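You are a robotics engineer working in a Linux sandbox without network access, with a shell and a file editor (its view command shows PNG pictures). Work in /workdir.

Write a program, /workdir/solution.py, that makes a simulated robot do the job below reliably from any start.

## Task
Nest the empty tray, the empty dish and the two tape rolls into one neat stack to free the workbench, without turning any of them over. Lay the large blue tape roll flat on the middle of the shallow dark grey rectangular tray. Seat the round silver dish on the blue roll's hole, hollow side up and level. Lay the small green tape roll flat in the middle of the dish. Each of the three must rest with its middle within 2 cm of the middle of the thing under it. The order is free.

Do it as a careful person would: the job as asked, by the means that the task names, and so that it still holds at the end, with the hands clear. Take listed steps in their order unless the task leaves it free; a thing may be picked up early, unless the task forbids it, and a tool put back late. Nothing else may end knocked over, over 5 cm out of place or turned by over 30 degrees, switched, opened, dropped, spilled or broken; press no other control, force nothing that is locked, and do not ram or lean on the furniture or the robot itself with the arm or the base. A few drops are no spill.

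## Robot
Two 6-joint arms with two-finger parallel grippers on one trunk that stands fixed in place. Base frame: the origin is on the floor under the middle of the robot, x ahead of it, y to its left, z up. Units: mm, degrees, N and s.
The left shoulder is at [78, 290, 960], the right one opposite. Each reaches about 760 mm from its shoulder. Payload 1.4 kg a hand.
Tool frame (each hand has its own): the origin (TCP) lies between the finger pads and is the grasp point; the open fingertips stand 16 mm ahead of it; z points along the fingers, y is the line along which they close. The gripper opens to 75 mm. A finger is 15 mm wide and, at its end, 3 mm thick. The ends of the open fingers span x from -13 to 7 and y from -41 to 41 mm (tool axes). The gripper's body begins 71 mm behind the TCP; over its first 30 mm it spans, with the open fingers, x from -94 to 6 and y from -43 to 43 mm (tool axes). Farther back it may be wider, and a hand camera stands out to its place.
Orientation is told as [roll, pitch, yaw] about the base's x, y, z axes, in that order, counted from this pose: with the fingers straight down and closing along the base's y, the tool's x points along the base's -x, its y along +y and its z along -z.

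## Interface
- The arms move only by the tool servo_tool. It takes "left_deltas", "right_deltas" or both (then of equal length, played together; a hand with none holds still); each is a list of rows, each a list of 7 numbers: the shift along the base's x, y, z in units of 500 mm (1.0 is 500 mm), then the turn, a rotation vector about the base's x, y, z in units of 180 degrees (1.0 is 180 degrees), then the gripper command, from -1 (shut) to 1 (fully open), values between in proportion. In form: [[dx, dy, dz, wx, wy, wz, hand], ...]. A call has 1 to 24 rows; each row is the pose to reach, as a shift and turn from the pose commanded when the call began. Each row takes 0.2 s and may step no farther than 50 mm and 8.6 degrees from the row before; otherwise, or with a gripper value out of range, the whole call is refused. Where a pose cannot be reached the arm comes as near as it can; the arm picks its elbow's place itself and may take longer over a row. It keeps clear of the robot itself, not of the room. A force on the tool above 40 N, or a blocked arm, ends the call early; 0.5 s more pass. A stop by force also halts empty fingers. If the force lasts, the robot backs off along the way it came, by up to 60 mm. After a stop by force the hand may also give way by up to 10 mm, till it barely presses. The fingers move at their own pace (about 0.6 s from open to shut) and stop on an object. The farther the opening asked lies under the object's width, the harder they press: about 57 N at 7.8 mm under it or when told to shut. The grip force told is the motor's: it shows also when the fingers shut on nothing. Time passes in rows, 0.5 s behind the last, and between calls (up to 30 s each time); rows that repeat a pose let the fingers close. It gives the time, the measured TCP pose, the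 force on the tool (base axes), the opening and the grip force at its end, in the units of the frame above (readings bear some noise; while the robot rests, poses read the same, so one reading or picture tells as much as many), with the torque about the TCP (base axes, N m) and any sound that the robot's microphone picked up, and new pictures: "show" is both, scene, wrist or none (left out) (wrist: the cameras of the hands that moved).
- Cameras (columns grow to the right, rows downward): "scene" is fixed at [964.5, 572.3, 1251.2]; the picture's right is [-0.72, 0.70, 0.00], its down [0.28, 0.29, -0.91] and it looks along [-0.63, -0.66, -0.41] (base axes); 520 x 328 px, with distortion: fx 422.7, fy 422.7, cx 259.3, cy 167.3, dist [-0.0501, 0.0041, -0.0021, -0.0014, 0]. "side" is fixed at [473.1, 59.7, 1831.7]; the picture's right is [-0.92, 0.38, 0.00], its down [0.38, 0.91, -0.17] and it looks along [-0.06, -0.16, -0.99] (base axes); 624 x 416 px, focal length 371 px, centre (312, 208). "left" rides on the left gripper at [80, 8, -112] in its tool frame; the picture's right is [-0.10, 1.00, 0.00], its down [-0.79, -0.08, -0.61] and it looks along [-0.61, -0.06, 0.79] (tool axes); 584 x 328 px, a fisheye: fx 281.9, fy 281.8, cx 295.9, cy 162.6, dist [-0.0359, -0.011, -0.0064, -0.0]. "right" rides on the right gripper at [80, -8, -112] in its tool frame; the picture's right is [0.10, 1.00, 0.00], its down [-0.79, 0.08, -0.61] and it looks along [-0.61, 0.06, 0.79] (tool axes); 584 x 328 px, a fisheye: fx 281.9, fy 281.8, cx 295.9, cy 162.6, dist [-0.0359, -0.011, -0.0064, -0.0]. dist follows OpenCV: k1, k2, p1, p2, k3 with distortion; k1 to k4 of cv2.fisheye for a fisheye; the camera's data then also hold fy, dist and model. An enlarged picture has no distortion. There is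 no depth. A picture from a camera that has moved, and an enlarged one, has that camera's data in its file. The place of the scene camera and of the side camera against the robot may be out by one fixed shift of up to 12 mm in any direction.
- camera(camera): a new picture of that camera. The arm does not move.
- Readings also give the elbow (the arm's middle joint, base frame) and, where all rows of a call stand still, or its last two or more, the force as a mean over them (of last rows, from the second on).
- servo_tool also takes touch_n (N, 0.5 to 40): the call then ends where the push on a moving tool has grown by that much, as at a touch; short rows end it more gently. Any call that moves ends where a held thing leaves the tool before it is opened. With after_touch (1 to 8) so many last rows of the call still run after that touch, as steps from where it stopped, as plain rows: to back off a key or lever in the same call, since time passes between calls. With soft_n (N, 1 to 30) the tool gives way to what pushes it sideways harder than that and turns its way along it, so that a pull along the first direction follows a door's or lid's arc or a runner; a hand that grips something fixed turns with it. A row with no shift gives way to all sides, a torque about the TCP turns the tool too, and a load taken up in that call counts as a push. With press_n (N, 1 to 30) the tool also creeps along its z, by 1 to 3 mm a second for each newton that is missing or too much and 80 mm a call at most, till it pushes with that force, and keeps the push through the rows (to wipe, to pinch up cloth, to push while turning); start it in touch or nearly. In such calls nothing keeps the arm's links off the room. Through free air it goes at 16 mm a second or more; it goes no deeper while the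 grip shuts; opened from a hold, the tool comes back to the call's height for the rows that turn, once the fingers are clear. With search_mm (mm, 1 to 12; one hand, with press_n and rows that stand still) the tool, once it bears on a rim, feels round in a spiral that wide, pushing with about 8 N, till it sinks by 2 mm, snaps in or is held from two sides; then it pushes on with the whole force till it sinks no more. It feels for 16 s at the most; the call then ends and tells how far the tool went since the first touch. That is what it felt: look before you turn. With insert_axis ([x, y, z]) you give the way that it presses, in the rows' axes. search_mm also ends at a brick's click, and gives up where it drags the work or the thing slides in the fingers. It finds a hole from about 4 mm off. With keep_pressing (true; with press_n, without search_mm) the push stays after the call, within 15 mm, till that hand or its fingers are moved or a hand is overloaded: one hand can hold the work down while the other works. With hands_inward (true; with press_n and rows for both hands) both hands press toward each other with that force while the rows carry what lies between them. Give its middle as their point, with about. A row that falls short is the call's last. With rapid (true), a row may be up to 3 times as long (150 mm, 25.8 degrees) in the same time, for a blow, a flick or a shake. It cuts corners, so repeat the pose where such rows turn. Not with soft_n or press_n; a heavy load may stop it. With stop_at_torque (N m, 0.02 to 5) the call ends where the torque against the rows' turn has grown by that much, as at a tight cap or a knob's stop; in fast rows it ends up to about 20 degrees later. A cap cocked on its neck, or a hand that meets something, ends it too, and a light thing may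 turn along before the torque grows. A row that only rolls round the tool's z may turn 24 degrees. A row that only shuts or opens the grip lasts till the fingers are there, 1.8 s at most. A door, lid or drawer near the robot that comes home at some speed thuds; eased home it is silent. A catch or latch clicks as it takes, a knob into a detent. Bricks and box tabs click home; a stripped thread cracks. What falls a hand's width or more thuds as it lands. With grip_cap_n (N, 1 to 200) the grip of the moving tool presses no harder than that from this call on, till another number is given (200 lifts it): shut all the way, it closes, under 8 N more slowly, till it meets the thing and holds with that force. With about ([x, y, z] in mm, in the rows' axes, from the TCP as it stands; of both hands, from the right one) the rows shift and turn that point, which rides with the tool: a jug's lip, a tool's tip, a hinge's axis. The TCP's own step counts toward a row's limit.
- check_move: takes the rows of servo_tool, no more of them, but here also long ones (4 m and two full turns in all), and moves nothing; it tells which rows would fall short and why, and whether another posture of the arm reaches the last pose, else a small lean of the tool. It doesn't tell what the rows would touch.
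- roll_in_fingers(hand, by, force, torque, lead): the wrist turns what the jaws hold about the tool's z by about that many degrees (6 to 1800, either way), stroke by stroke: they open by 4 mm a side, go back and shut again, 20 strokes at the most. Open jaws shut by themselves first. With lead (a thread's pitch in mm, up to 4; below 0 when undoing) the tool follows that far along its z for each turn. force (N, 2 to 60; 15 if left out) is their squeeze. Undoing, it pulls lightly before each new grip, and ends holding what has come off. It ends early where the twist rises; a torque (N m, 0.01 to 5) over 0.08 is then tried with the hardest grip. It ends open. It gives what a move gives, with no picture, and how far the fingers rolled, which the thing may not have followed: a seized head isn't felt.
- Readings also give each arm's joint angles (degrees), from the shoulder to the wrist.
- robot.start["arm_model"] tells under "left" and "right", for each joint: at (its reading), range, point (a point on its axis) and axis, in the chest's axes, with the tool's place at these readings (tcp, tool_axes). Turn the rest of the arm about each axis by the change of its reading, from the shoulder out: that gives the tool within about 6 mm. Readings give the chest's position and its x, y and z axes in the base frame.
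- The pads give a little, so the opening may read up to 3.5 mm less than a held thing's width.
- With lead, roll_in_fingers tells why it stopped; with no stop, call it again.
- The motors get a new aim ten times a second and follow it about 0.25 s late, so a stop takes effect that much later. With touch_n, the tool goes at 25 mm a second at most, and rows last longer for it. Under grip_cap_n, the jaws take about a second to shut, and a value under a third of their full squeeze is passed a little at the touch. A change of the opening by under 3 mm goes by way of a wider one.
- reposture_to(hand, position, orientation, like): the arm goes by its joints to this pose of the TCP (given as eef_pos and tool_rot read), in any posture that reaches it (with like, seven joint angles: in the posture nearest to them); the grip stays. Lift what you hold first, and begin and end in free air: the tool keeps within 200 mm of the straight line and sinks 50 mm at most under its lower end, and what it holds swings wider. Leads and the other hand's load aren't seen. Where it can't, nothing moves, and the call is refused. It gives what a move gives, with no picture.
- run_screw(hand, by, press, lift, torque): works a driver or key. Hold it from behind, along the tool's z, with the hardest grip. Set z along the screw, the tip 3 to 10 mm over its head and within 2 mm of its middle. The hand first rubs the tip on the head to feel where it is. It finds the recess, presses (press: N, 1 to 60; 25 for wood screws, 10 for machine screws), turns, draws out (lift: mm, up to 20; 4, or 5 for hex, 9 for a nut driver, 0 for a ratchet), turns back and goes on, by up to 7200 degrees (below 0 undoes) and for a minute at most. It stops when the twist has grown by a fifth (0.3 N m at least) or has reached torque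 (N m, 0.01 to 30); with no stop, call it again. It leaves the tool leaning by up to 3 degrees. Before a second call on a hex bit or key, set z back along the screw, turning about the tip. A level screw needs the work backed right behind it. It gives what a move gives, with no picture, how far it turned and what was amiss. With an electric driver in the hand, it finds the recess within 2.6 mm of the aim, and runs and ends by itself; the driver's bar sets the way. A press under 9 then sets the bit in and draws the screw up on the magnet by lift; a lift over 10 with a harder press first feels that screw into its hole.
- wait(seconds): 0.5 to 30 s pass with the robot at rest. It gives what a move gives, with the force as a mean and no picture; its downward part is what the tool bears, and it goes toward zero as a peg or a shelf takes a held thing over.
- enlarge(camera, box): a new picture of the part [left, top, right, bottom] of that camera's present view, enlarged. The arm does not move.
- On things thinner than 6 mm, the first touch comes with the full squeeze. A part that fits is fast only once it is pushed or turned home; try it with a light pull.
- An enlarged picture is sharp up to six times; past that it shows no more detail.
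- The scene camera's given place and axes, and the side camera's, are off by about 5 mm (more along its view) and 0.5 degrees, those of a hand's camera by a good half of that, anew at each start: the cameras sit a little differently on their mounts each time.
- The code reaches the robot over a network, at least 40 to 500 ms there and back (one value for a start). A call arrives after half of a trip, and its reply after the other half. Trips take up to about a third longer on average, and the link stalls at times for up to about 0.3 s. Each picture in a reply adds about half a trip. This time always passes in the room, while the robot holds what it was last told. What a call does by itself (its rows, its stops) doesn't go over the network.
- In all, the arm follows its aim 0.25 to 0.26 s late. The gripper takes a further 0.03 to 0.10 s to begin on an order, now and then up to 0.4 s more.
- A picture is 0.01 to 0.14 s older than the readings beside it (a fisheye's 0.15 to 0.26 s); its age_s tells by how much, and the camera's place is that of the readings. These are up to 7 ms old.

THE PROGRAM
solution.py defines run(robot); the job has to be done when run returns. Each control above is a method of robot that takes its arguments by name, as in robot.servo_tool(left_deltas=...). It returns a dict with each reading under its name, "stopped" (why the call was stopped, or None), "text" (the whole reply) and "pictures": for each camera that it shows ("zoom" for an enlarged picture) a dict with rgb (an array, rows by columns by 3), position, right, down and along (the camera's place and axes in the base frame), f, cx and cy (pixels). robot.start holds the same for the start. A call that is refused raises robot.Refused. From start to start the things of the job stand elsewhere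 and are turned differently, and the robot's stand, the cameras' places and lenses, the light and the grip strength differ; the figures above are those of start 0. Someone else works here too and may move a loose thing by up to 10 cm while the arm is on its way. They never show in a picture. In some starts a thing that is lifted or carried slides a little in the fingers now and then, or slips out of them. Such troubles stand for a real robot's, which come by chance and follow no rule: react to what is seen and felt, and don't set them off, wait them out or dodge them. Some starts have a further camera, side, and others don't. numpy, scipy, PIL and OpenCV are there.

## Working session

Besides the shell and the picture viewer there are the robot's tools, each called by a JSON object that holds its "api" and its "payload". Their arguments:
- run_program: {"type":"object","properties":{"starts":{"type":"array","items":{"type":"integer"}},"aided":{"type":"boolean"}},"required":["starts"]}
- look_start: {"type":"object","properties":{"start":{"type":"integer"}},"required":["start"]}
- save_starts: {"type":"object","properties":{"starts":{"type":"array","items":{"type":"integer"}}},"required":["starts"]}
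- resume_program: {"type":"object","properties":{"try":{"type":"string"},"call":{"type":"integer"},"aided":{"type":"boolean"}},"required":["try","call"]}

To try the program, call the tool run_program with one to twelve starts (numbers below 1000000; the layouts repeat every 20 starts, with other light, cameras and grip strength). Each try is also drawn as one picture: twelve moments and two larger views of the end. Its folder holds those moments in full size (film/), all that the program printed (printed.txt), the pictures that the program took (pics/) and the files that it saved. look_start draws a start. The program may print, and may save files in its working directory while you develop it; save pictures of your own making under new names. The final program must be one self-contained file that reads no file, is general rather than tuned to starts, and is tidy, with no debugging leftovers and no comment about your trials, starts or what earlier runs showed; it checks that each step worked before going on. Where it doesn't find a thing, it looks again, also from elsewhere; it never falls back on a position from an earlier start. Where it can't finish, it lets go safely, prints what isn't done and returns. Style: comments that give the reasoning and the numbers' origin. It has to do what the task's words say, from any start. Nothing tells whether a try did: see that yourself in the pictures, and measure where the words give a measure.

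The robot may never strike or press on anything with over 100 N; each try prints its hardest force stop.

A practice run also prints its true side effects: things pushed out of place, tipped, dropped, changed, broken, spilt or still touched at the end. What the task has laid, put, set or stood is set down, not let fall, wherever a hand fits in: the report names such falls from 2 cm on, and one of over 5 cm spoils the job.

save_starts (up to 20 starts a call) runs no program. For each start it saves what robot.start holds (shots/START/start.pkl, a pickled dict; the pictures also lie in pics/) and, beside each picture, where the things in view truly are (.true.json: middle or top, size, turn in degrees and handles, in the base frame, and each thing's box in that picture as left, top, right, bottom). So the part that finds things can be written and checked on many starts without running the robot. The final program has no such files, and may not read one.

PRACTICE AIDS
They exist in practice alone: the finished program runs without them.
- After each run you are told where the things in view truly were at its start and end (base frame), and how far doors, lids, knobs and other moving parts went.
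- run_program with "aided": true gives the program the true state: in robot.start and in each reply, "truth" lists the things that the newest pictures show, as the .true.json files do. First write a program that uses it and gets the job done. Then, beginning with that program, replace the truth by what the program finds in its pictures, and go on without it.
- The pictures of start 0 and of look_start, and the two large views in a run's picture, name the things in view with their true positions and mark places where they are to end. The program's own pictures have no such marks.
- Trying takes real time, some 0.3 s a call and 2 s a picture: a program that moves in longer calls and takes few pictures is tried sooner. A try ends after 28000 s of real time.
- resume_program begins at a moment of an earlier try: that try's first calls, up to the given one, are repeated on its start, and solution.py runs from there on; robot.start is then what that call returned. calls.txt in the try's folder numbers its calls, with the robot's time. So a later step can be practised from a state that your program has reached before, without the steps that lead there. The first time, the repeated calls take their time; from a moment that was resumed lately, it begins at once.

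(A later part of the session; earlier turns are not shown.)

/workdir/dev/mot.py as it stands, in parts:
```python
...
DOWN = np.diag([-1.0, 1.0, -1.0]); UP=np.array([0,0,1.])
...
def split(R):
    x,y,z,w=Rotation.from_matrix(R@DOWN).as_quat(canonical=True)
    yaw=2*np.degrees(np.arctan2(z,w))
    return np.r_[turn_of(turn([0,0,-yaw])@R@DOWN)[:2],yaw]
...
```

{"api": "run_program", "payload": {"starts": [0], "aided": true}}

```text
start 0: the program ran to its end; ended at 49 s after 39 calls; force stops 0; side effects: none; picture: runs/004_start0/film.png
truly, at the start (base frame, mm): masking tape middle [616.0, -214.0, 792.0], turned -88.0 degrees; antistatic tray middle [615.0, 18.0, 788.0], turned 108.0 degrees; screw dish middle [487.0, 263.0, 794.0], turned 53.0 degrees; insulating tape middle [401.0, -61.0, 789.0], turned 170.0 degrees; spare eight-pin plug middle [608.0, -446.0, 785.0], turned -90.0 degrees; six-pin plug middle [610.0, -540.0, 785.0], turned -90.0 degrees; two-pin plug middle [611.0, -556.0, 785.0], turned -90.0 degrees; spare plug lead middle [641.0, -490.0, 784.0]; spare plug lead middle [644.0, -488.0, 783.0]; spare plug lead middle [646.0, -487.0, 782.0]; spare plug lead middle [648.0, -485.0, 782.0]
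truly, at the end (base frame, mm): masking tape middle [616.0, -214.0, 792.0], turned -88.0 degrees; antistatic tray middle [615.0, 18.0, 788.0], turned 108.0 degrees; screw dish middle [487.0, 263.0, 794.0], turned 53.0 degrees; insulating tape middle [489.0, -58.0, 789.0], turned 164.0 degrees; mains lead middle [711.0, 157.0, 790.0]; wall plug middle [660.0, 370.0, 835.0], turned -90.0 degrees; kettle-type plug middle [768.0, -88.0, 789.0], turned -166.0 degrees; upright slot cover middle [766.0, -184.0, 971.0], turned -90.0 degrees; bench socket switch middle [738.0, 370.0, 827.0], turned to -12.0 degrees (shut -12.0, open 12.0); upright cover thumbscrew middle [774.0, -182.0, 1026.0], turned -90.0 degrees; upright slot cover middle [787.0, -184.0, 971.0], turned -90.0 degrees; riveted slot rail middle [788.0, -181.0, 1020.0], turned -90.0 degrees; upright cover thumbscrew middle [795.0, -182.0, 1026.0], turned -90.0 degrees; spare eight-pin plug middle [608.0, -446.0, 785.0], turned -90.0 degrees; upright slot cover middle [808.0, -184.0, 971.0], turned -90.0 degrees; upright cover thumbscrew middle [815.0, -182.0, 1026.0], turned -90.0 degrees
truly, parts that move: power supply switch turns from -12 (shut) to 12 (open) degrees: -12 at the start, -12 to -12 on the way, -12 at the end; spare plug latch turns from 0 (shut) to 14 (open) degrees: -0 at the start, -0 to -0 on the way, -0 at the end; bench socket switch turns from -12 (shut) to 12 (open) degrees: -12 at the start, -12 to -12 on the way, -12 at the end
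'name': 'masking tape', 'centre': [616.0, -214.0, 792.0], 'size': [112.0, 112.0, 25.0], 'yaw': -88.0, 'tilt': 0, 'foot_top_z': [780.0, 805.0]}, {'name': 'antistatic tray', 'centre': [615.0, 18.0, 788.0], 'size': [128.0, 152.0, 16.0], 'yaw': 108.0, 'tilt': 0, 'foot_top_z': [780.0, 796.0]}, {'name': 'screw dish', 'centre': [487.0, 263.0, 794.0], 'size': [124.0, 121.0, 27.0], 'yaw': 53.0, 'tilt': 0, 'foot_top_z': [780.0, 807.0]}, {'name': 'insulating tape', 'centre': [489.0, -58.0, 789.0], 'size': [62.0, 62.0, 19.0], 'yaw': 164.0, 'tilt': 0, 'foot_top_z': [780.0, 799.0]}, {'name': 'mains lead', 'centre': [711.0, 157.0, 790.0], 'corners': [[822.0, 161.0, 783.0], [660.0, 338.0, 846.0], [598.0, 178.0, 783.0], [758.0, -49.0, 789.0]], 'top_z': 848.0}, {'name': 'wall plug', 'centre': [660.0, 370.0, 835.0], 'size': [36.0, 40.0, 43.0], 'yaw': -90.0, 'tilt': 0, 'foot_top_z': [813.0, 856.0]}, {'name': 'kettle-type plug', 'centre': [768.0, -88.0, 789.0], 'size': [26.0, 19.0, 45.0], 'yaw': -166.0, 'tilt': 90, 'foot_top_z': [780.0, 799.0]}, {'name': 'upright slot cover', 'centre': [766.0, -184.0, 971.0], 'size': [13.0, 20.0, 107.0], 'yaw': -90.0, 'tilt': 0, 'foot_top_z': [917.0, 1024.0]}, {'name': 'bench socket switch', 'centre': [738.0, 370.0, 827.0], 'handles': [[744.0, 370.0, 831.0]], 'moves': 'turns', 'axis': [0.0, 1.0, 0.0], 'pivot': [738.0, 370.0, 824.0], 'now': -12.0, 'shut_open': [-12.0, 12.0]}, {'name': 'upright cover thumbscrew', 'centre': [774.0, -182.0, 1026.0], 'size': [8.0, 8.0, 13.0], 'yaw': -90.0, 'tilt': 0, 'foot_top_z': [1020.0, 1033.0]}, {'name': 'upright slot cover', 'centre': [787.0, -184.0, 971.0], 'size': [13.0, 20.0, 107.0], 'yaw': -90.0, 'tilt': 0, 'foot_top_z': [917.0, 1024.0]}, {'name': 'riveted slot rail', 'centre': [788.0, -181.0, 1020.0], 'size': [10.0, 68.0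, 4.0], 'yaw': -90.0, 'tilt': 0, 'foot_top_z': [1018.0, 1022.0]}, {'name': 'upright cover thumbscrew', 'centre': [795.0, -182.0, 1026.0], 'size': [8.0, 8.0, 13.0], 'yaw': -90.0, 'tilt': 0, 'foot_top_z': [1020.0, 1033.0]}, {'name': 'spare eight-pin plug', 'centre': [608.0, -446.0, 785.0], 'size': [17.0, 10.0, 20.0], 'yaw': -90.0, 'tilt': 90, 'foot_top_z': [780.0, 790.0]}, {'name': 'upright slot cover', 'centre': [808.0, -184.0, 971.0], 'size': [13.0, 20.0, 107.0], 'yaw': -90.0, 'tilt': 0, 'foot_top_z': [917.0, 1024.0]}, {'name': 'upright cover thumbscrew', 'centre': [815.0, -182.0, 1026.0], 'size': [8.0, 8.0, 13.0], 'yaw': -90.0, 'tilt': 0, 'foot_top_z': [1020.0, 1033.0]}], 'pictures': {}}
```

```bash
cd /workdir; grep -v "^right_\|^chest\|elbow" runs/004_start0/printed.txt | cut -c1-420 | head -70; cat > dev/sheet.py <<'E'
import pickle,cv2,numpy as np,sys
log=pickle.load(open(sys.argv[1]+'/log.pkl','rb'))
sel=set(map(int,sys.argv[2:]))
ims=[]
for i,(n,k,r) in enumerate(log):
    if i==0 or (sel and i not in sel): continue
    for c,p in r['pictures'].items():
        im=p['rgb'][:,:,::-1]; s=min(480/im.shape[1],270/im.shape[0]); im=cv2.resize(im,None,fx=s,fy=s,interpolation=cv2.INTER_AREA)
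        o=np.zeros((270,480,3),np.uint8); o[:im.shape[0],:im.shape[1]]=im; cv2.putText(o,f'{i} {c}',(5,15),0,0.5,(0,255,255),1); ims.append(o)
while len(ims)%3: ims.append(ims[0]*0)
cv2.imwrite('dev/a.png',np.vstack([np.hstack(ims[r:r+3]) for r in range(0,len(ims),3)]))
E
python3 dev/sheet.py runs/004_start0
```

```text
left t 1.8 err [-0.2 -2.  -0.4] [0.1 0.6 0.2] F [5.2, -0.4, 2.8] None
right t 4.9 err [ 1.1 -3.1  3.4] [-0.1 -0.6 -0.5] F [-13.0, -1.7, -2.1] None
right t 5.6 err [ 0.6 -0.3  0.8] [ 0.1 -0.  -0.1] F [-9.3, -2.1, -1.3] None
right t 6.4 err [ 0.4 -0.3  0.6] [ 0.1 -0.1  0.1] F [-4.6, -0.5, -0.7] None
right t 7.4 err [0.3 0.6 3.3] [ 0.1 -0.2  0.2] F [3.2, 0.7, 2.0] None
right t 8.2 err [-1.7  0.7 -3.5] [-0.1  0.6  0.2] F [-6.7, -1.0, 0.3] None
right t 9.1 err [-0.7  0.6 -3. ] [-0.1  0.3  0.1] F [-7.7, -2.2, 0.3] None
right t 11.3 err [-1.9  3.2 -9.4] [-0.   1.   0.8] F [5.6, 1.2, -1.2] None
right t 12.1 err [-0.3  0.7 -3.4] [-0.1  0.2  0.1] F [0.3, 0.5, -2.5] None
right t 12.9 err [0.5 0.2 0.2] [-0.1  0.   0. ] F [6.6, 2.2, -1.8] None
right t 15.7 err [  9.3 -15.8  10.1] [ 14.8  -3.  -42.5] F [-6.5, 0.2, -0.5] None
right t 16.5 err [  6.7 -15.8  11.1] [ 14.   -2.6 -39. ] F [-6.6, -1.3, 1.3] None
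right t 17.3 err [  5.2 -13.7  11.4] [ 13.   -2.4 -35.5] F [-1.2, 0.2, 0.8] None
right t 19.4 err [ -1.6  -0.4 -11.1] [-0.2  1.1  0.4] F [0.0, 0.4, -0.5] None
right t 20.2 err [-2.1  0.1 -2.9] [-0.2  0.6  0.3] F [2.4, 1.9, -1.8] None
right t 21.0 err [-0.3 -0.2  1.3] [-0.2  0.1  0.1] F [-2.3, -1.2, -2.0] None
right t 22.4 err [3.8 2.5 5.4] [ 0.4 -0.8 -0.6] F [2.4, 1.3, -1.3] None
right t 23.1 err [-1.  -1.3  0. ] [-0.1 -0.  -0.3] F [-0.1, -0.4, -1.4] None
right t 23.9 err [-1.1 -1.2  0. ] [-0.  -0.1 -0.1] F [-0.4, 0.0, -1.1] None
right t 26.4 err [-0.1  1.2  1.3] [-0.1 -0.5  0.2] F [1.8, 1.1, 0.5] None
left t 28.5 err [2.6 4.4 3.9] [ 0.8 -1.1  0.1] F [-0.3, 0.7, 4.0] None
left t 29.3 err [ 0.7 -0.4 -0.9] [ 0.2 -0.2  0.2] F [-0.3, 0.7, 1.8] None
left t 30.1 err [-0.3 -0.9 -0.6] [ 0.  -0.1 -0. ] F [-0.5, -0.1, 2.0] None
left t 31.1 err [ 1.  -1.1  2. ] [-0.2  0.3 -0.1] F [0.6, 1.4, 4.3] None
left t 31.9 err [-1.6 -0.1 -1.6] [-0.3  0.5  0.1] F [-1.8, -1.3, 1.3] None
left t 32.7 err [-1.3  0.1 -1.4] [-0.2  0.4  0.1] F [2.1, -0.4, -0.2] None
left t 35.0 err [-1.3  0.5  3.1] [-0.3 -0.3  0.5] F [-8.7, -2.2, -1.5] None
left t 35.8 err [0.7 0.1 0.1] [-0.2 -0.4 -0. ] F [-7.7, -1.8, -1.4] None
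left t 36.6 err [ 0.6  0.  -0.3] [ 0.3 -0.2 -0.2] F [1.2, 1.6, -0.1] None
left t 39.0 err [-1.8  0.6 -0.5] [ 0.1  0.6 -0.1] F [-13.6, 6.3, -2.4] None
left t 39.9 err [0.7 0.  0.5] [0.2 0.1 0. ] F [-1.2, 0.4, -0.3] None
left t 40.7 err [ 0.5  0.2 -3.8] [0.2 0.1 0.1] F [5.0, -1.0, 1.0] None
left t 41.7 err [ 1.3 -0.6  4.4] [-0.2 -0.5  0.1] F [3.0, -0.9, 1.7] None
left t 42.5 err [-0.2  0.7  0.6] [-0.  -0.2  0.2] F [-0.3, 0.6, 0.5] None
left t 43.3 err [-0.8  0.4  0.2] [ 0.1 -0.   0.1] F [-5.2, 2.3, 0.0] None
left t 44.3 err [-1.   0.9 58.8] [0.2 0.1 0.1] F [-0.3, 0.6, -0.8] stopped in row 2 (left hand): the force on the tool changed by as much as was asked; the commanded pose now lies on the row's line, as far along as the tool got
t: 44.3
left_eef_pos: [587.3, 32.5, 846.8]
left_tool_rot: [0.1, -34.8, -26.9]
left_wrist_force: [-0.3, 0.6, -0.8]
left_ft_torque: [0.04, 0.0, -0.03]
left_width: 0.0
left_grip_force: 43.5
left_joint angles: [26.9, 56.6, 0.0, 55.3, 33.2, 90.2, 0.0]
left joints allow a turn about the tool's z of: [120.0, -120.0]
stopped in row 2 (left hand): the force on the tool changed by as much as was asked; the commanded pose now lies on the row's line, as far along as the tool got
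left t 47.3 err [-0.  -1.8 -4.2] [ 0.3  1.3 -0.2] F [4.9, -3.3, -0.7] None
t: 47.3
left_eef_pos: [489.2, 80.5, 846.6]
left_tool_rot: [-0.4, -33.7, -26.9]
left_wrist_force: [4.9, -3.3, -0.7]
left_ft_torque: [0.0, 0.02, 0.07]
left_width: 0.0
left_grip_force: 43.6
left_joint angles: [27.0, 32.0, 0.0, 98.4, 15.9, 89.7, 0.1]
left joints allow a turn about the tool's z of: [120.0, -120.0]
left t 48.9 err [-1.6  1.6 -3.7] [-0.   0.3 -0.1] F [0.2, -0.4, -3.1] None
{'stopped': None, 'text': "left hand would fall short: row 1 (row 1: the arm can't take that pose from this posture; short by 117.0 mm and 0.0 degrees; no clear posture reaches the last pose from here)", 'left hand would fall short': "row 1 (row 1: the arm can't take that pose from this posture; short by 117.0 mm and 0.0 degrees; no clear posture reaches the last pose from here)", 'truth': [{'name': 'masking tape', '
```

View /workdir/dev/a.png

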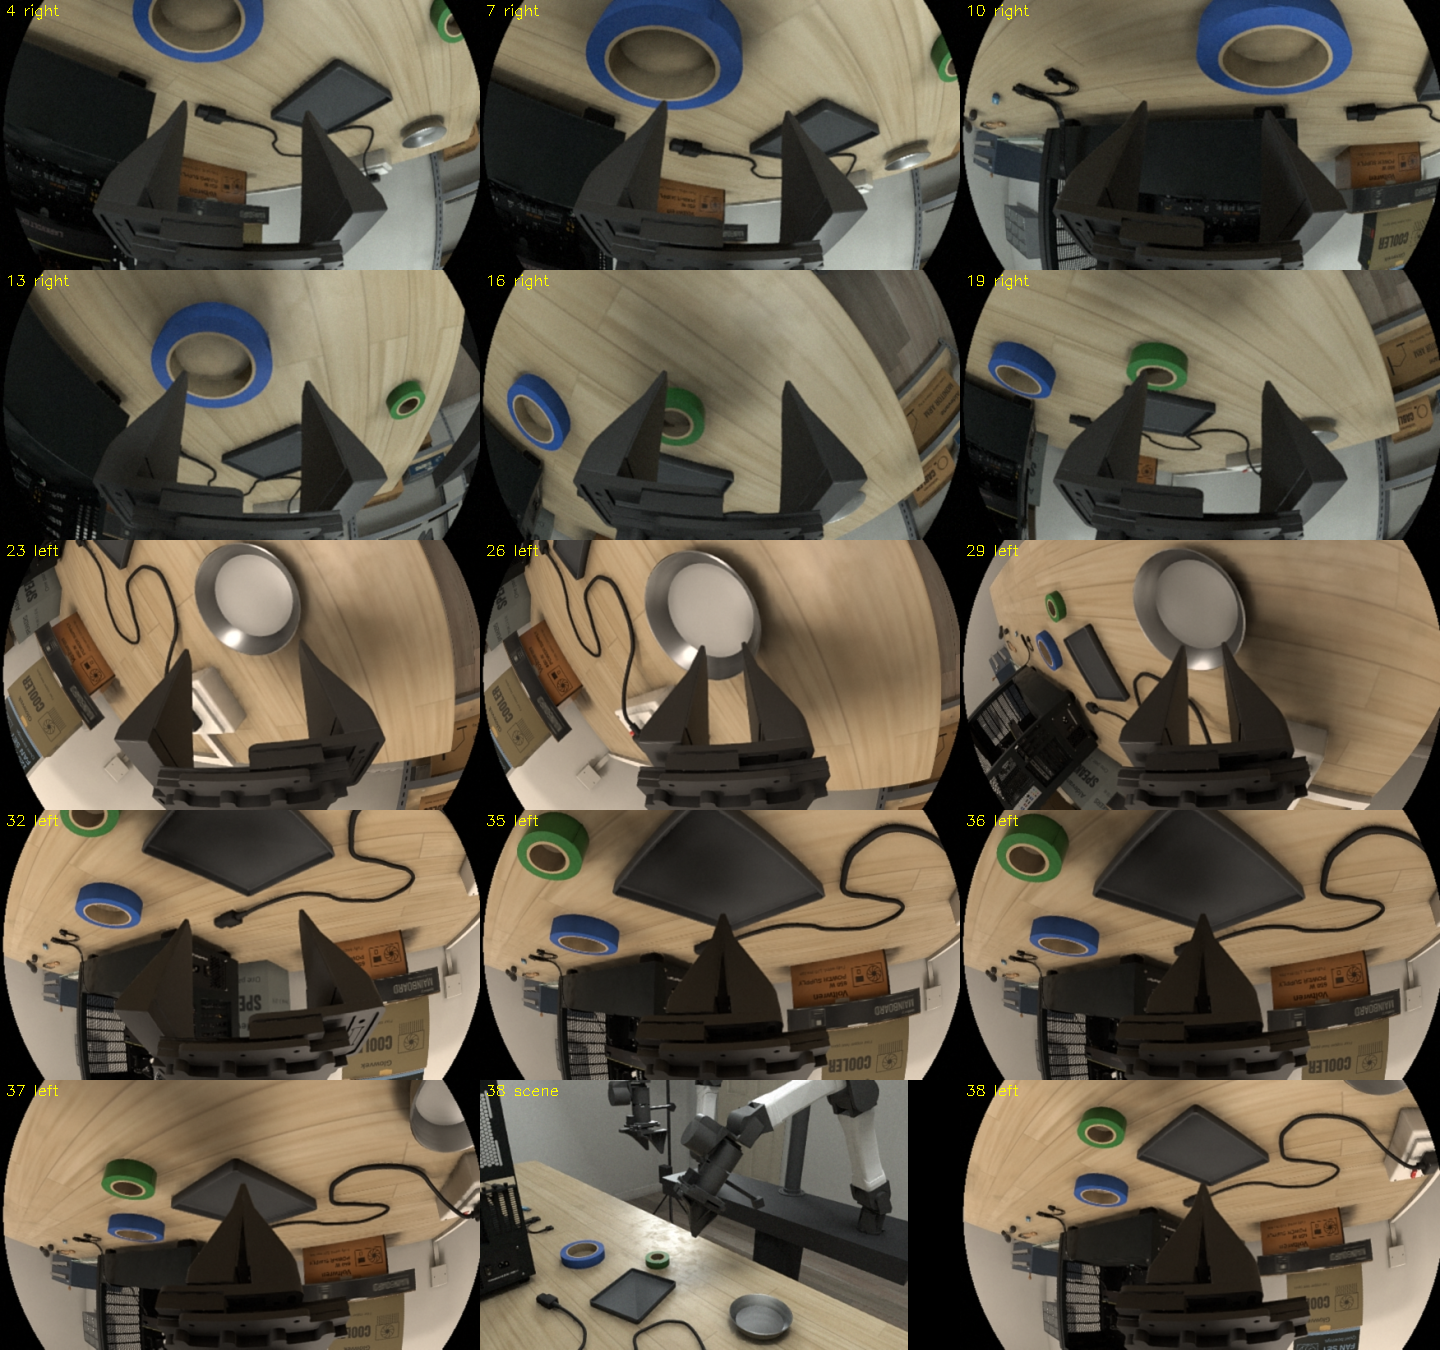

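```bash
cd /workdir; python3 - <<'E'
import pickle
log=pickle.load(open('runs/004_start0/log.pkl','rb'))
for i in (10,11,12,13,14,15):
    n,k,r=log[i]; print(i,len(list(k.values())[0]),r['right_joint angles'],r['right_eef_pos'],r['text'].split('\n')[9:], [t['centre'] for t in r['truth'] if t['name']=='insulating tape'])
print(list(log[11][2]))
E
```

```text
10 1 [8.4, 41.2, 0.0, 81.3, 21.4, 108.6, 23.4] [599.5, -257.6, 862.2] ['right_eef_pos: [599.5, -257.6, 862.2]', 'right_tool_rot: [-0.1, -40.0, -21.1]', 'right_wrist_force: [6.6, 2.2, -1.8]', 'right_ft_torque: [0.01, 0.0, 0.02]', 'right_width: 75.0', 'right_grip_force: 0.1', 'right_joint angles: [8.4, 41.2, 0.0, 81.3, 21.4, 108.6, 23.4]', 'right_elbow: [252.3, -272.0, 1159.0]', "right joints allow a turn about the tool's z of: [90.0, -140.0]", 'chest position: [-0.1, 0.1, 960.0]', 'chest axes: [[1.0, 0.0, 0.0], [0.0, 1.0, 0.0], [0.0, 0.0, 1.0]]'] [[401.0, -61.0, 789.0]]
11 16 [6.8, 69.2, 0.0, 20.0, 81.2, 78.6, -48.3] [578.9, -237.0, 872.1] ['right_eef_pos: [578.9, -237.0, 872.1]', 'right_tool_rot: [0.3, -14.8, 56.0]', 'right_wrist_force: [-6.5, 0.2, -0.5]', 'right_ft_torque: [0.04, -0.06, -0.07]', 'right_width: 75.0', 'right_grip_force: 0.1', 'right_joint angles: [6.8, 69.2, 0.0, 20.0, 81.2, 78.6, -48.3]', 'right_elbow: [325.0, -268.1, 1053.9]', "right hand out of reach, approached as far as the arm can: row 11 (row 11: the arm can't take that pose from this posture; short by 2.0 mm and 4.0 degrees)", "right joints allow a turn about the tool's z of: [0.0, -70.0]", 'chest position: [-0.1, 0.1, 960.0]', 'chest axes: [[1.0, 0.0, 0.0], [0.0, 1.0, 0.0], [0.0, 0.0, 1.0]]'] [[401.0, -61.0, 789.0]]
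12 6 [7.2, 69.7, 0.0, 18.7, 83.1, 78.9, -51.6] [576.3, -237.0, 873.1] ['right_eef_pos: [576.3, -237.0, 873.1]', 'right_tool_rot: [0.1, -14.0, 59.6]', 'right_wrist_force: [-6.6, -1.3, 1.3]', 'right_ft_torque: [0.0, -0.07, -0.07]', 'right_width: 75.0', 'right_grip_force: 0.0', 'right_joint angles: [7.2, 69.7, 0.0, 18.7, 83.1, 78.9, -51.6]', 'right_elbow: [326.2, -267.1, 1050.9]', 'right hand out of reach, approached as far as the arm can: row 1 (row 1: joint 4 at its end (1 is at the shoulder); short by 2.0 mm and 4.0 degrees)', "right joints allow a turn about the tool's z of: [0.0, 0.0]", 'chest position: [-0.1, 0.1, 960.0]', 'chest axes: [[1.0, 0.0, 0.0], [0.0, 1.0, 0.0], [0.0, 0.0, 1.0]]'] [[401.0, -61.0, 789.0]]
13 6 [7.7, 71.1, 0.0, 15.8, 85.3, 79.5, -54.7] [574.8, -234.9, 873.4] ['right_eef_pos: [574.8, -234.9, 873.4]', 'right_tool_rot: [-0.3, -13.0, 63.2]', 'right_wrist_force: [-1.2, 0.2, 0.8]', 'right_ft_torque: [0.03, 0.01, -0.09]', 'right_width: 75.0', 'right_grip_force: 0.0', 'right_joint angles: [7.7, 71.1, 0.0, 15.8, 85.3, 79.5, -54.7]', 'right_elbow: [326.9, -264.1, 1046.1]', 'right hand out of reach, approached as far as the arm can: row 1 (row 1: joint 4 at its end (1 is at the shoulder); short by 2.0 mm and 4.0 degrees)', "right joints allow a turn about the tool's z of: [0.0, 0.0]", 'chest position: [-0.1, 0.1, 960.0]', 'chest axes: [[1.0, 0.0, 0.0], [0.0, 1.0, 0.0], [0.0, 0.0, 1.0]]'] [[401.0, -61.0, 789.0]]
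14 7 [34.9, 47.9, 0.0, 67.2, 66.0, 89.5, -0.5] [399.4, -61.4, 847.9] ['right_eef_pos: [399.4, -61.4, 847.9]', 'right_tool_rot: [0.5, 1.0, 35.4]', 'right_wrist_force: [0.0, 0.4, -0.5]', 'right_ft_torque: [0.07, 0.03, 0.02]', 'right_width: 75.0', 'right_grip_force: 0.0', 'right_joint angles: [34.9, 47.9, 0.0, 67.2, 66.0, 89.5, -0.5]', 'right_elbow: [236.8, -176.0, 1137.0]', "right joints allow a turn about the tool's z of: [120.0, -120.0]", 'chest position: [-0.1, 0.1, 960.0]', 'chest axes: [[1.0, 0.0, 0.0], [0.0, 1.0, 0.0], [0.0, 0.0, 1.0]]'] [[402.0, -61.0, 790.0]]
15 1 [35.2, 47.0, 0.0, 66.9, 66.8, 89.8, -0.2] [398.9, -60.9, 856.1] ['right_eef_pos: [398.9, -60.9, 856.1]', 'right_tool_rot: [0.2, 0.6, 35.3]', 'right_wrist_force: [2.4, 1.9, -1.8]', 'right_ft_torque: [0.06, 0.0, 0.04]', 'right_width: 75.0', 'right_grip_force: 0.0', 'right_joint angles: [35.2, 47.0, 0.0, 66.9, 66.8, 89.8, -0.2]', 'right_elbow: [233.9, -176.9, 1140.0]', "right joints allow a turn about the tool's z of: [120.0, -120.0]", 'chest position: [-0.1, 0.1, 960.0]', 'chest axes: [[1.0, 0.0, 0.0], [0.0, 1.0, 0.0], [0.0, 0.0, 1.0]]'] [[489.0, -58.0, 789.0]]
['stopped', 'text', 't', 'left_eef_pos', 'left_tool_rot', 'left_wrist_force', 'left_ft_torque', 'left_width', 'left_grip_force', 'left_joint angles', 'left_elbow', 'right_eef_pos', 'right_tool_rot', 'right_wrist_force', 'right_ft_torque', 'right_width', 'right_grip_force', 'right_joint angles', 'right_elbow', 'right hand out of reach, approached as far as the arm can', "right joints allow a turn about the tool's z of", 'chest position', 'chest axes', 'truth', 'pictures']
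```

```bash
cd /workdir; python3 - <<'E'
import pickle,cv2,numpy as np
log=pickle.load(open('runs/004_start0/log.pkl','rb'))
ims=[]
for i,c in ((23,'left'),(26,'left'),(13,'right')):
    im=log[i][2]['pictures'][c]['rgb'][:,:,::-1]
    print(log[i][2][c+'_width'])
    im=((im/255.)**0.6*255).astype(np.uint8)
    im=cv2.resize(im[100:300,100:480],None,fx=3,fy=3,interpolation=cv2.INTER_CUBIC)
    for x in range(100,480,20): cv2.line(im,((x-100)*3,0),((x-100)*3,8),(0,0,255)); cv2.putText(im,str(x),((x-100)*3,20),0,0.4,(0,0,255))
    for y in range(100,300,20): cv2.line(im,(0,(y-100)*3),(8,(y-100)*3),(0,0,255)); cv2.putText(im,str(y),(10,(y-100)*3),0,0.4,(0,0,255))
    ims.append(im)
cv2.imwrite('dev/a.png',np.vstack(ims[:2]))
E
```

```text
75.0
24.2
75.0
```

View /workdir/dev/a.png

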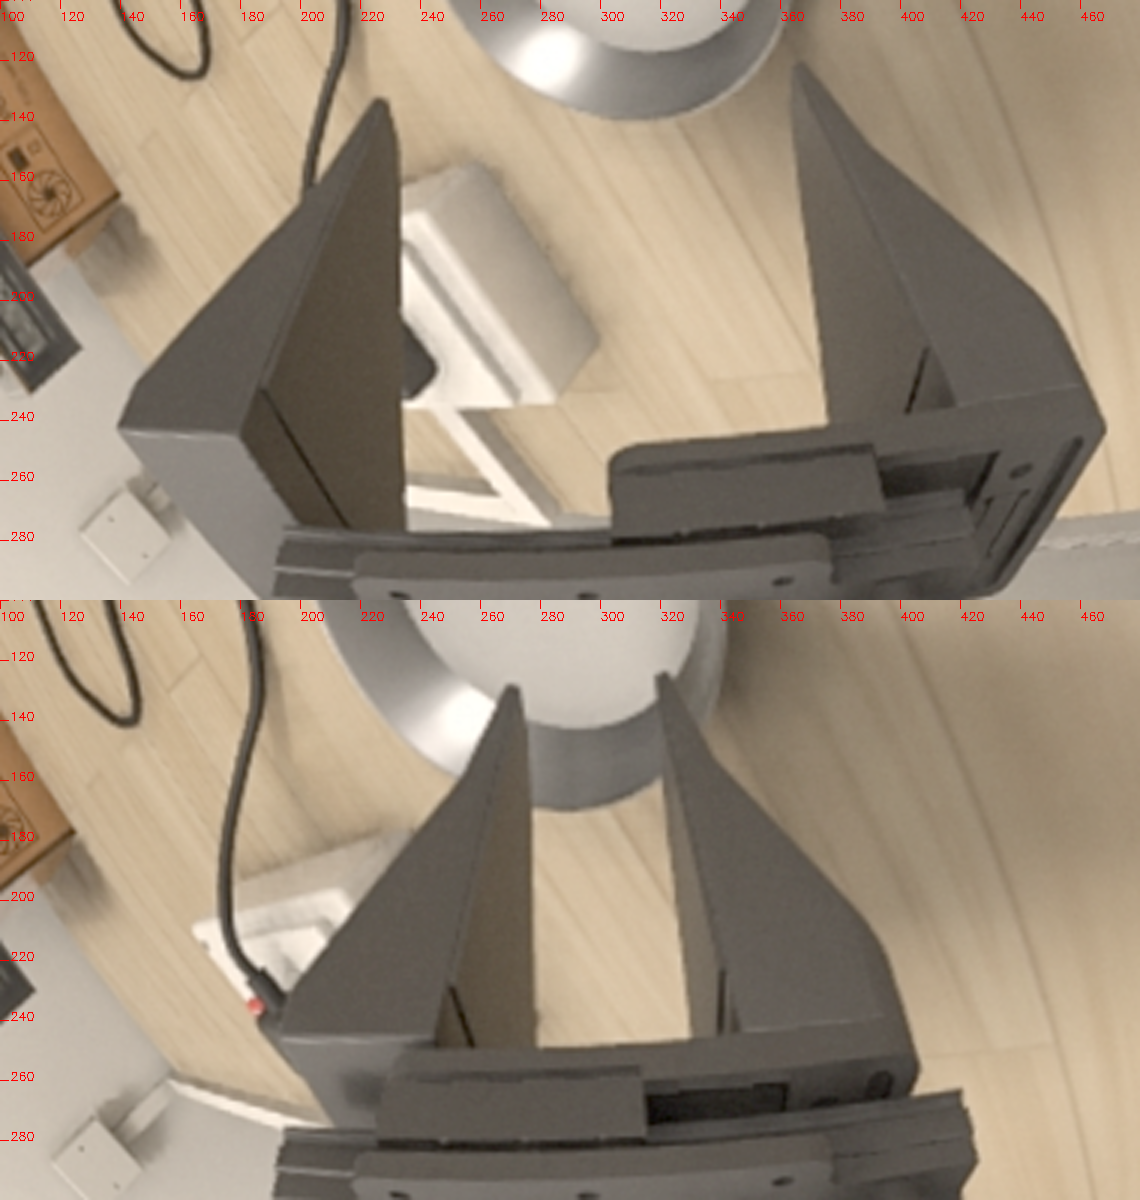

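```bash
cd /workdir; python3 - <<'E'
import pickle,cv2,numpy as np,sys
sys.path.insert(0,'dev')
from mot import *
np.set_printoptions(precision=2,suppress=True,linewidth=150)
log=pickle.load(open('runs/004_start0/log.pkl','rb'))
def cam(r,h):
    p=r['pictures'][h]; R=Rotation.from_euler('xyz',r[h+'_tool_rot'],degrees=True).as_matrix()@DOWN
    return R.T@(p['position']-r[h+'_eef_pos']), np.array([p['right'],p['down'],p['along']])@R, p
for i in (0,23,26,32): print(cam(log[i][2],'left')[0],cam(log[i][2],'left')[1].ravel()*100)
for i in range(4):
  for h in ('left','right'):
    r=pickle.load(open(f'shots/{i}/start.pkl','rb')); c,A,p=cam(r,h); print(i,c,A.ravel()*100,p['f'],p['cx'],p['cy'],p['dist']*100)
c,A,p=cam(log[23][2],'left')
K=np.array([[p['f'],0,p['cx']],[0,p['fy'],p['cy']],[0,0,1]])
def ray(x,y):
    u=cv2.fisheye.undistortPoints(np.array([[[100+(x-1)/3,100+(y%600-1)/3]]]),K,p['dist'])[0,0]; d=np.r_[u,1]@A; return d/np.linalg.norm(d)
for name,s,a,b in [('tipL',-1,(381,98),(513,685)),('tipR',1,(801,62),(663,673)),('Lin',-1,(399,150),(526,730)),('Lbase in',-1,(238,433),(436,1037)),('Lbase out',-1,(119,428),(281,1036)),('Lout2',-1,(137,383),(293,990)),('Lknee',-1,(328,175),(468,770)),('Rknee',1,(868,147),(712,757)),('Rout',1,(1046,300),(872,928)),('Rbase',1,(1081,384),(901,1018)),('Rb2',1,(1105,430),(918,1070)),('Rbase in',1,(957,405),(742,1031))]:
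    d1,d2=ray(*a),ray(*b); o1=c-[0,s*37.5,0]; o2=c-[0,s*12.1,0]
    t=np.linalg.lstsq(np.c_[d1,-d2],o2-o1,rcond=None)[0]; print(name,o1+t[0]*d1,o2+t[1]*d2)
for name,s,pts in [('L far edge',-1,[(389,103),(399,150),(402,300),(406,520)]),('L near edge',-1,[(381,110),(340,190),(262,385)]),('R far',1,[(793,70),(791,120),(810,270),(829,420)])]:
    for a in pts:
        d=ray(*a); print(name,c+d*(s*37.5-c[1])/d[1])
E
```

```text
[  79.73    8.35 -111.12] [ -9.79  99.52   0.15 -78.81  -7.67 -61.08 -60.76  -6.1   79.19]
[  79.6     8.45 -111.4 ] [ -9.8   99.53  -0.04 -78.76  -7.77 -61.12 -60.83  -5.96  79.15]
[  79.59    8.37 -111.09] [ -9.67  99.54  -0.01 -78.71  -7.66 -61.21 -60.91  -5.91  79.08]
[  80.44    8.58 -111.17] [ -9.73  99.52   0.11 -78.75  -7.63 -61.15 -60.86  -6.04  79.13]
0 [  79.73    8.35 -111.12] [ -9.79  99.52   0.15 -78.81  -7.67 -61.08 -60.76  -6.1   79.19] 281.9 295.9 162.6 [-3.59 -1.1  -0.64 -0.  ]
0 [  79.47   -8.14 -111.96] [  9.79  99.53   0.03 -78.77   7.76 -61.12 -60.82   5.96  79.15] 281.9 295.9 162.6 [-3.59 -1.1  -0.64 -0.  ]
1 [  79.73    7.66 -111.29] [ -9.65  99.54   0.01 -78.72  -7.64 -61.19 -60.9   -5.91  79.09] 281.9 295.9 162.6 [-3.59 -1.1  -0.64 -0.  ]
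1 [  79.38   -7.83 -111.2 ] [  9.72  99.53   0.03 -78.7    7.7  -61.2  -60.92   5.94  79.09] 281.9 295.9 162.6 [-3.59 -1.1  -0.64 -0.  ]
2 [  79.76    8.29 -110.9 ] [ -9.65  99.53   0.16 -78.82  -7.56 -61.07 -60.79  -6.01  79.18] 281.9 295.9 162.6 [-3.59 -1.1  -0.64 -0.  ]
2 [  79.65   -7.9  -112.53] [  9.89  99.51   0.11 -78.81   7.9  -61.05 -60.76   5.95  79.2 ] 281.9 295.9 162.6 [-3.59 -1.1  -0.64 -0.  ]
3 [  80.45    8.32 -111.02] [ -9.92  99.51  -0.03 -78.54  -7.85 -61.4  -61.1   -6.07  78.93] 281.9 295.9 162.6 [-3.59 -1.1  -0.64 -0.  ]
3 [  80.07   -8.25 -112.07] [  9.61  99.54  -0.1  -78.59   7.53 -61.37 -61.08   5.97  78.95] 281.9 295.9 162.6 [-3.59 -1.1  -0.64 -0.  ]
tipL [ 2.55 -0.93 21.88] [ 2.48 -0.93 21.85]
tipR [ 3.46  2.29 20.46] [ 3.21  2.29 20.31]
Lin [-9.01  0.17 20.98] [-7.63  0.07 21.87]
Lbase in [  4.32  -4.08 -56.37] [  4.14  -4.09 -56.62]
Lbase out [  2.5  -24.51 -55.23] [  2.45 -24.51 -55.29]
Lout2 [  1.74 -25.29 -46.52] [  1.34 -25.3  -47.01]
Lknee [-0.87 -7.78  3.09] [-1.86 -7.84  2.37]
Rknee [ 1.95  8.07 -5.16] [ 2.17  8.07 -5.  ]
Rout [  2.09  24.2  -42.39] [  1.64  24.22 -42.9 ]
Rbase [ -0.63  25.33 -55.14] [ -0.86  25.34 -55.49]
Rb2 [  0.31  25.25 -63.37] [  0.12  25.25 -63.7 ]
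Rbase in [  2.94   5.73 -57.48] [  3.01   5.73 -57.38]
L far edge [  0.62 -37.5   22.98]
L far edge [ -9.35 -37.5   21.48]
L far edge [-28.13 -37.5   -1.06]
L far edge [-50.29 -37.5  -36.17]
L near edge [  2.53 -37.5   17.5 ]
L near edge [  6.05 -37.5  -11.07]
L near edge [  8.66 -37.5  -52.27]
R far [ 4.01 37.5  16.82]
R far [-6.68 37.5  16.85]
R far [-23.41  37.5   -5.74]
R far [-35.75  37.5  -29.71]
```

```bash
cd /workdir; cat > dev/col.py <<'E'
import pickle,cv2,numpy as np,json
np.set_printoptions(precision=2,suppress=True,linewidth=150)
def proj(p,P):
    d=(P-p['position'])@np.array([p['right'],p['down'],p['along']]).T
    K=np.array([[p['f'],0,p['cx']],[0,p.get('fy',p['f']),p['cy']],[0,0,1]])
    if p.get('model')=='fisheye': return cv2.fisheye.projectPoints(d[None],np.zeros(3),np.zeros(3),K,p['dist'])[0][0]
    return cv2.projectPoints(d,np.zeros(3),np.zeros(3),K,p.get('dist',np.zeros(5)))[0][:,0]
def samp(p,P):
    uv=proj(p,P).round().astype(int); h,w=p['rgb'].shape[:2]; ok=(uv>=0).all(1)&(uv[:,0]<w)&(uv[:,1]<h)
    return p['rgb'][uv[ok,1],uv[ok,0]].astype(float)
out={}
a=np.linspace(0,6.28,60)
for i in range(40):
    s=pickle.load(open(f'shots/{i}/start.pkl','rb'))
    T={t['name']:np.array(t['centre']) for t in json.load(open(f'shots/{i}/pics/000_side.true.json'))['things']}
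    for c,p in s['pictures'].items():
        g=np.mgrid[380:700:10,-400:400:10,780:781].reshape(3,-1).T*1.
        v=samp(p,g); v=v[v[:,0]>np.percentile(v[:,0],50)]; wood=np.median(v,0); out.setdefault(('wood',c),[]).append([np.log(wood[0]/wood[1]),np.log(wood[2]/wood[1]),wood[1]])
        out.setdefault(('model',c),[]).append([p['f'],p['rgb'].shape[1],{'fisheye':2,'radial':1,None:0}[p.get('model')]])
        if c in('left','right'): continue
        for n,r,z in (('masking tape',49,805),('insulating tape',25,799),('antistatic tray',35,790),('screw dish',20,800),('screw dish',50,807)):
            v=samp(p,np.c_[T[n][0]+r*np.cos(a),T[n][1]+r*np.sin(a),a*0+z])
            if len(v)<10: continue
            v=(v+4)/(wood+4)
            if 'mask' in n: v=v[np.argsort(v[:,0]/v[:,2])[:25]]
            if 'insu' in n: v=v[np.argsort(v[:,0]/v[:,1])[:20]]
            out.setdefault((n+str(r),c),[]).append(np.median(np.c_[np.log(v[:,0]/v[:,1]),np.log(v[:,2]/v[:,1]),v[:,1]],0))
for k in sorted(out): print(k,*[np.percentile(np.array(out[k])[:,j],[0,10,50,90,100]) for j in range(3)])
E
python3 dev/col.py
```

```text
('antistatic tray35', 'scene') [-0.15 -0.13 -0.11 -0.08 -0.07] [0.09 0.13 0.17 0.21 0.22] [0.4  0.44 0.51 0.66 0.82]
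('antistatic tray35', 'side') [-0.12 -0.12 -0.11 -0.1  -0.09] [0.13 0.15 0.16 0.18 0.2 ] [0.37 0.44 0.52 0.58 0.6 ]
('insulating tape25', 'scene') [-0.67 -0.61 -0.41 -0.18 -0.14] [-0.72 -0.53 -0.26 -0.03  0.01] [0.26 0.35 0.72 0.9  0.97]
('insulating tape25', 'side') [-0.6  -0.57 -0.46 -0.34 -0.16] [-0.36 -0.33 -0.28 -0.21  0.1 ] [0.56 0.61 0.71 0.77 0.82]
('masking tape49', 'scene') [-0.52 -0.49 -0.35 -0.16 -0.06] [0.14 0.36 0.58 0.67 0.72] [0.25 0.28 0.53 0.64 1.17]
('masking tape49', 'side') [-0.5  -0.45 -0.38 -0.29 -0.26] [0.48 0.54 0.61 0.69 0.7 ] [0.43 0.49 0.53 0.57 0.62]
('model', 'left') [281.9 281.9 281.9 281.9 281.9] [584. 584. 584. 584. 584.] [2. 2. 2. 2. 2.]
('model', 'right') [281.9 281.9 281.9 281.9 281.9] [584. 584. 584. 584. 584.] [2. 2. 2. 2. 2.]
('model', 'scene') [360.   411.41 422.7  422.7  422.7 ] [520. 520. 520. 520. 520.] [1. 1. 1. 1. 1.]
('model', 'side') [328.5  360.64 495.7  571.5  571.5 ] [624. 624. 624. 624. 624.] [0. 0. 0. 0. 0.]
('screw dish20', 'scene') [-0.13 -0.11 -0.09 -0.07 -0.05] [0.07 0.1  0.15 0.18 0.21] [0.61 0.64 0.76 0.96 1.36]
('screw dish20', 'side') [-0.15 -0.11 -0.07 -0.03  0.  ] [0.08 0.11 0.15 0.22 0.23] [0.87 1.05 1.31 1.5  1.61]
('screw dish50', 'scene') [-0.12 -0.1  -0.08 -0.04 -0.02] [0.01 0.06 0.12 0.16 0.19] [0.39 0.55 0.67 0.84 0.9 ]
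('screw dish50', 'side') [-0.1  -0.09 -0.09 -0.05 -0.03] [0.11 0.12 0.14 0.16 0.21] [0.42 0.57 0.66 0.92 1.5 ]
('wood', 'left') [0.01 0.04 0.08 0.13 0.18] [-0.31 -0.28 -0.22 -0.17 -0.12] [134.  144.9 163.5 196.1 221. ]
('wood', 'right') [-0.01  0.04  0.08  0.12  0.15] [-0.28 -0.24 -0.21 -0.14 -0.12] [141.  150.  170.  195.2 254. ]
('wood', 'scene') [-0.02  0.02  0.07  0.11  0.16] [-0.31 -0.23 -0.17 -0.1  -0.07] [154.  162.8 176.5 204.6 232. ]
('wood', 'side') [-0.02  0.02  0.06  0.12  0.16] [-0.25 -0.23 -0.18 -0.11 -0.09] [136.  160.  182.5 229.  242. ]
```

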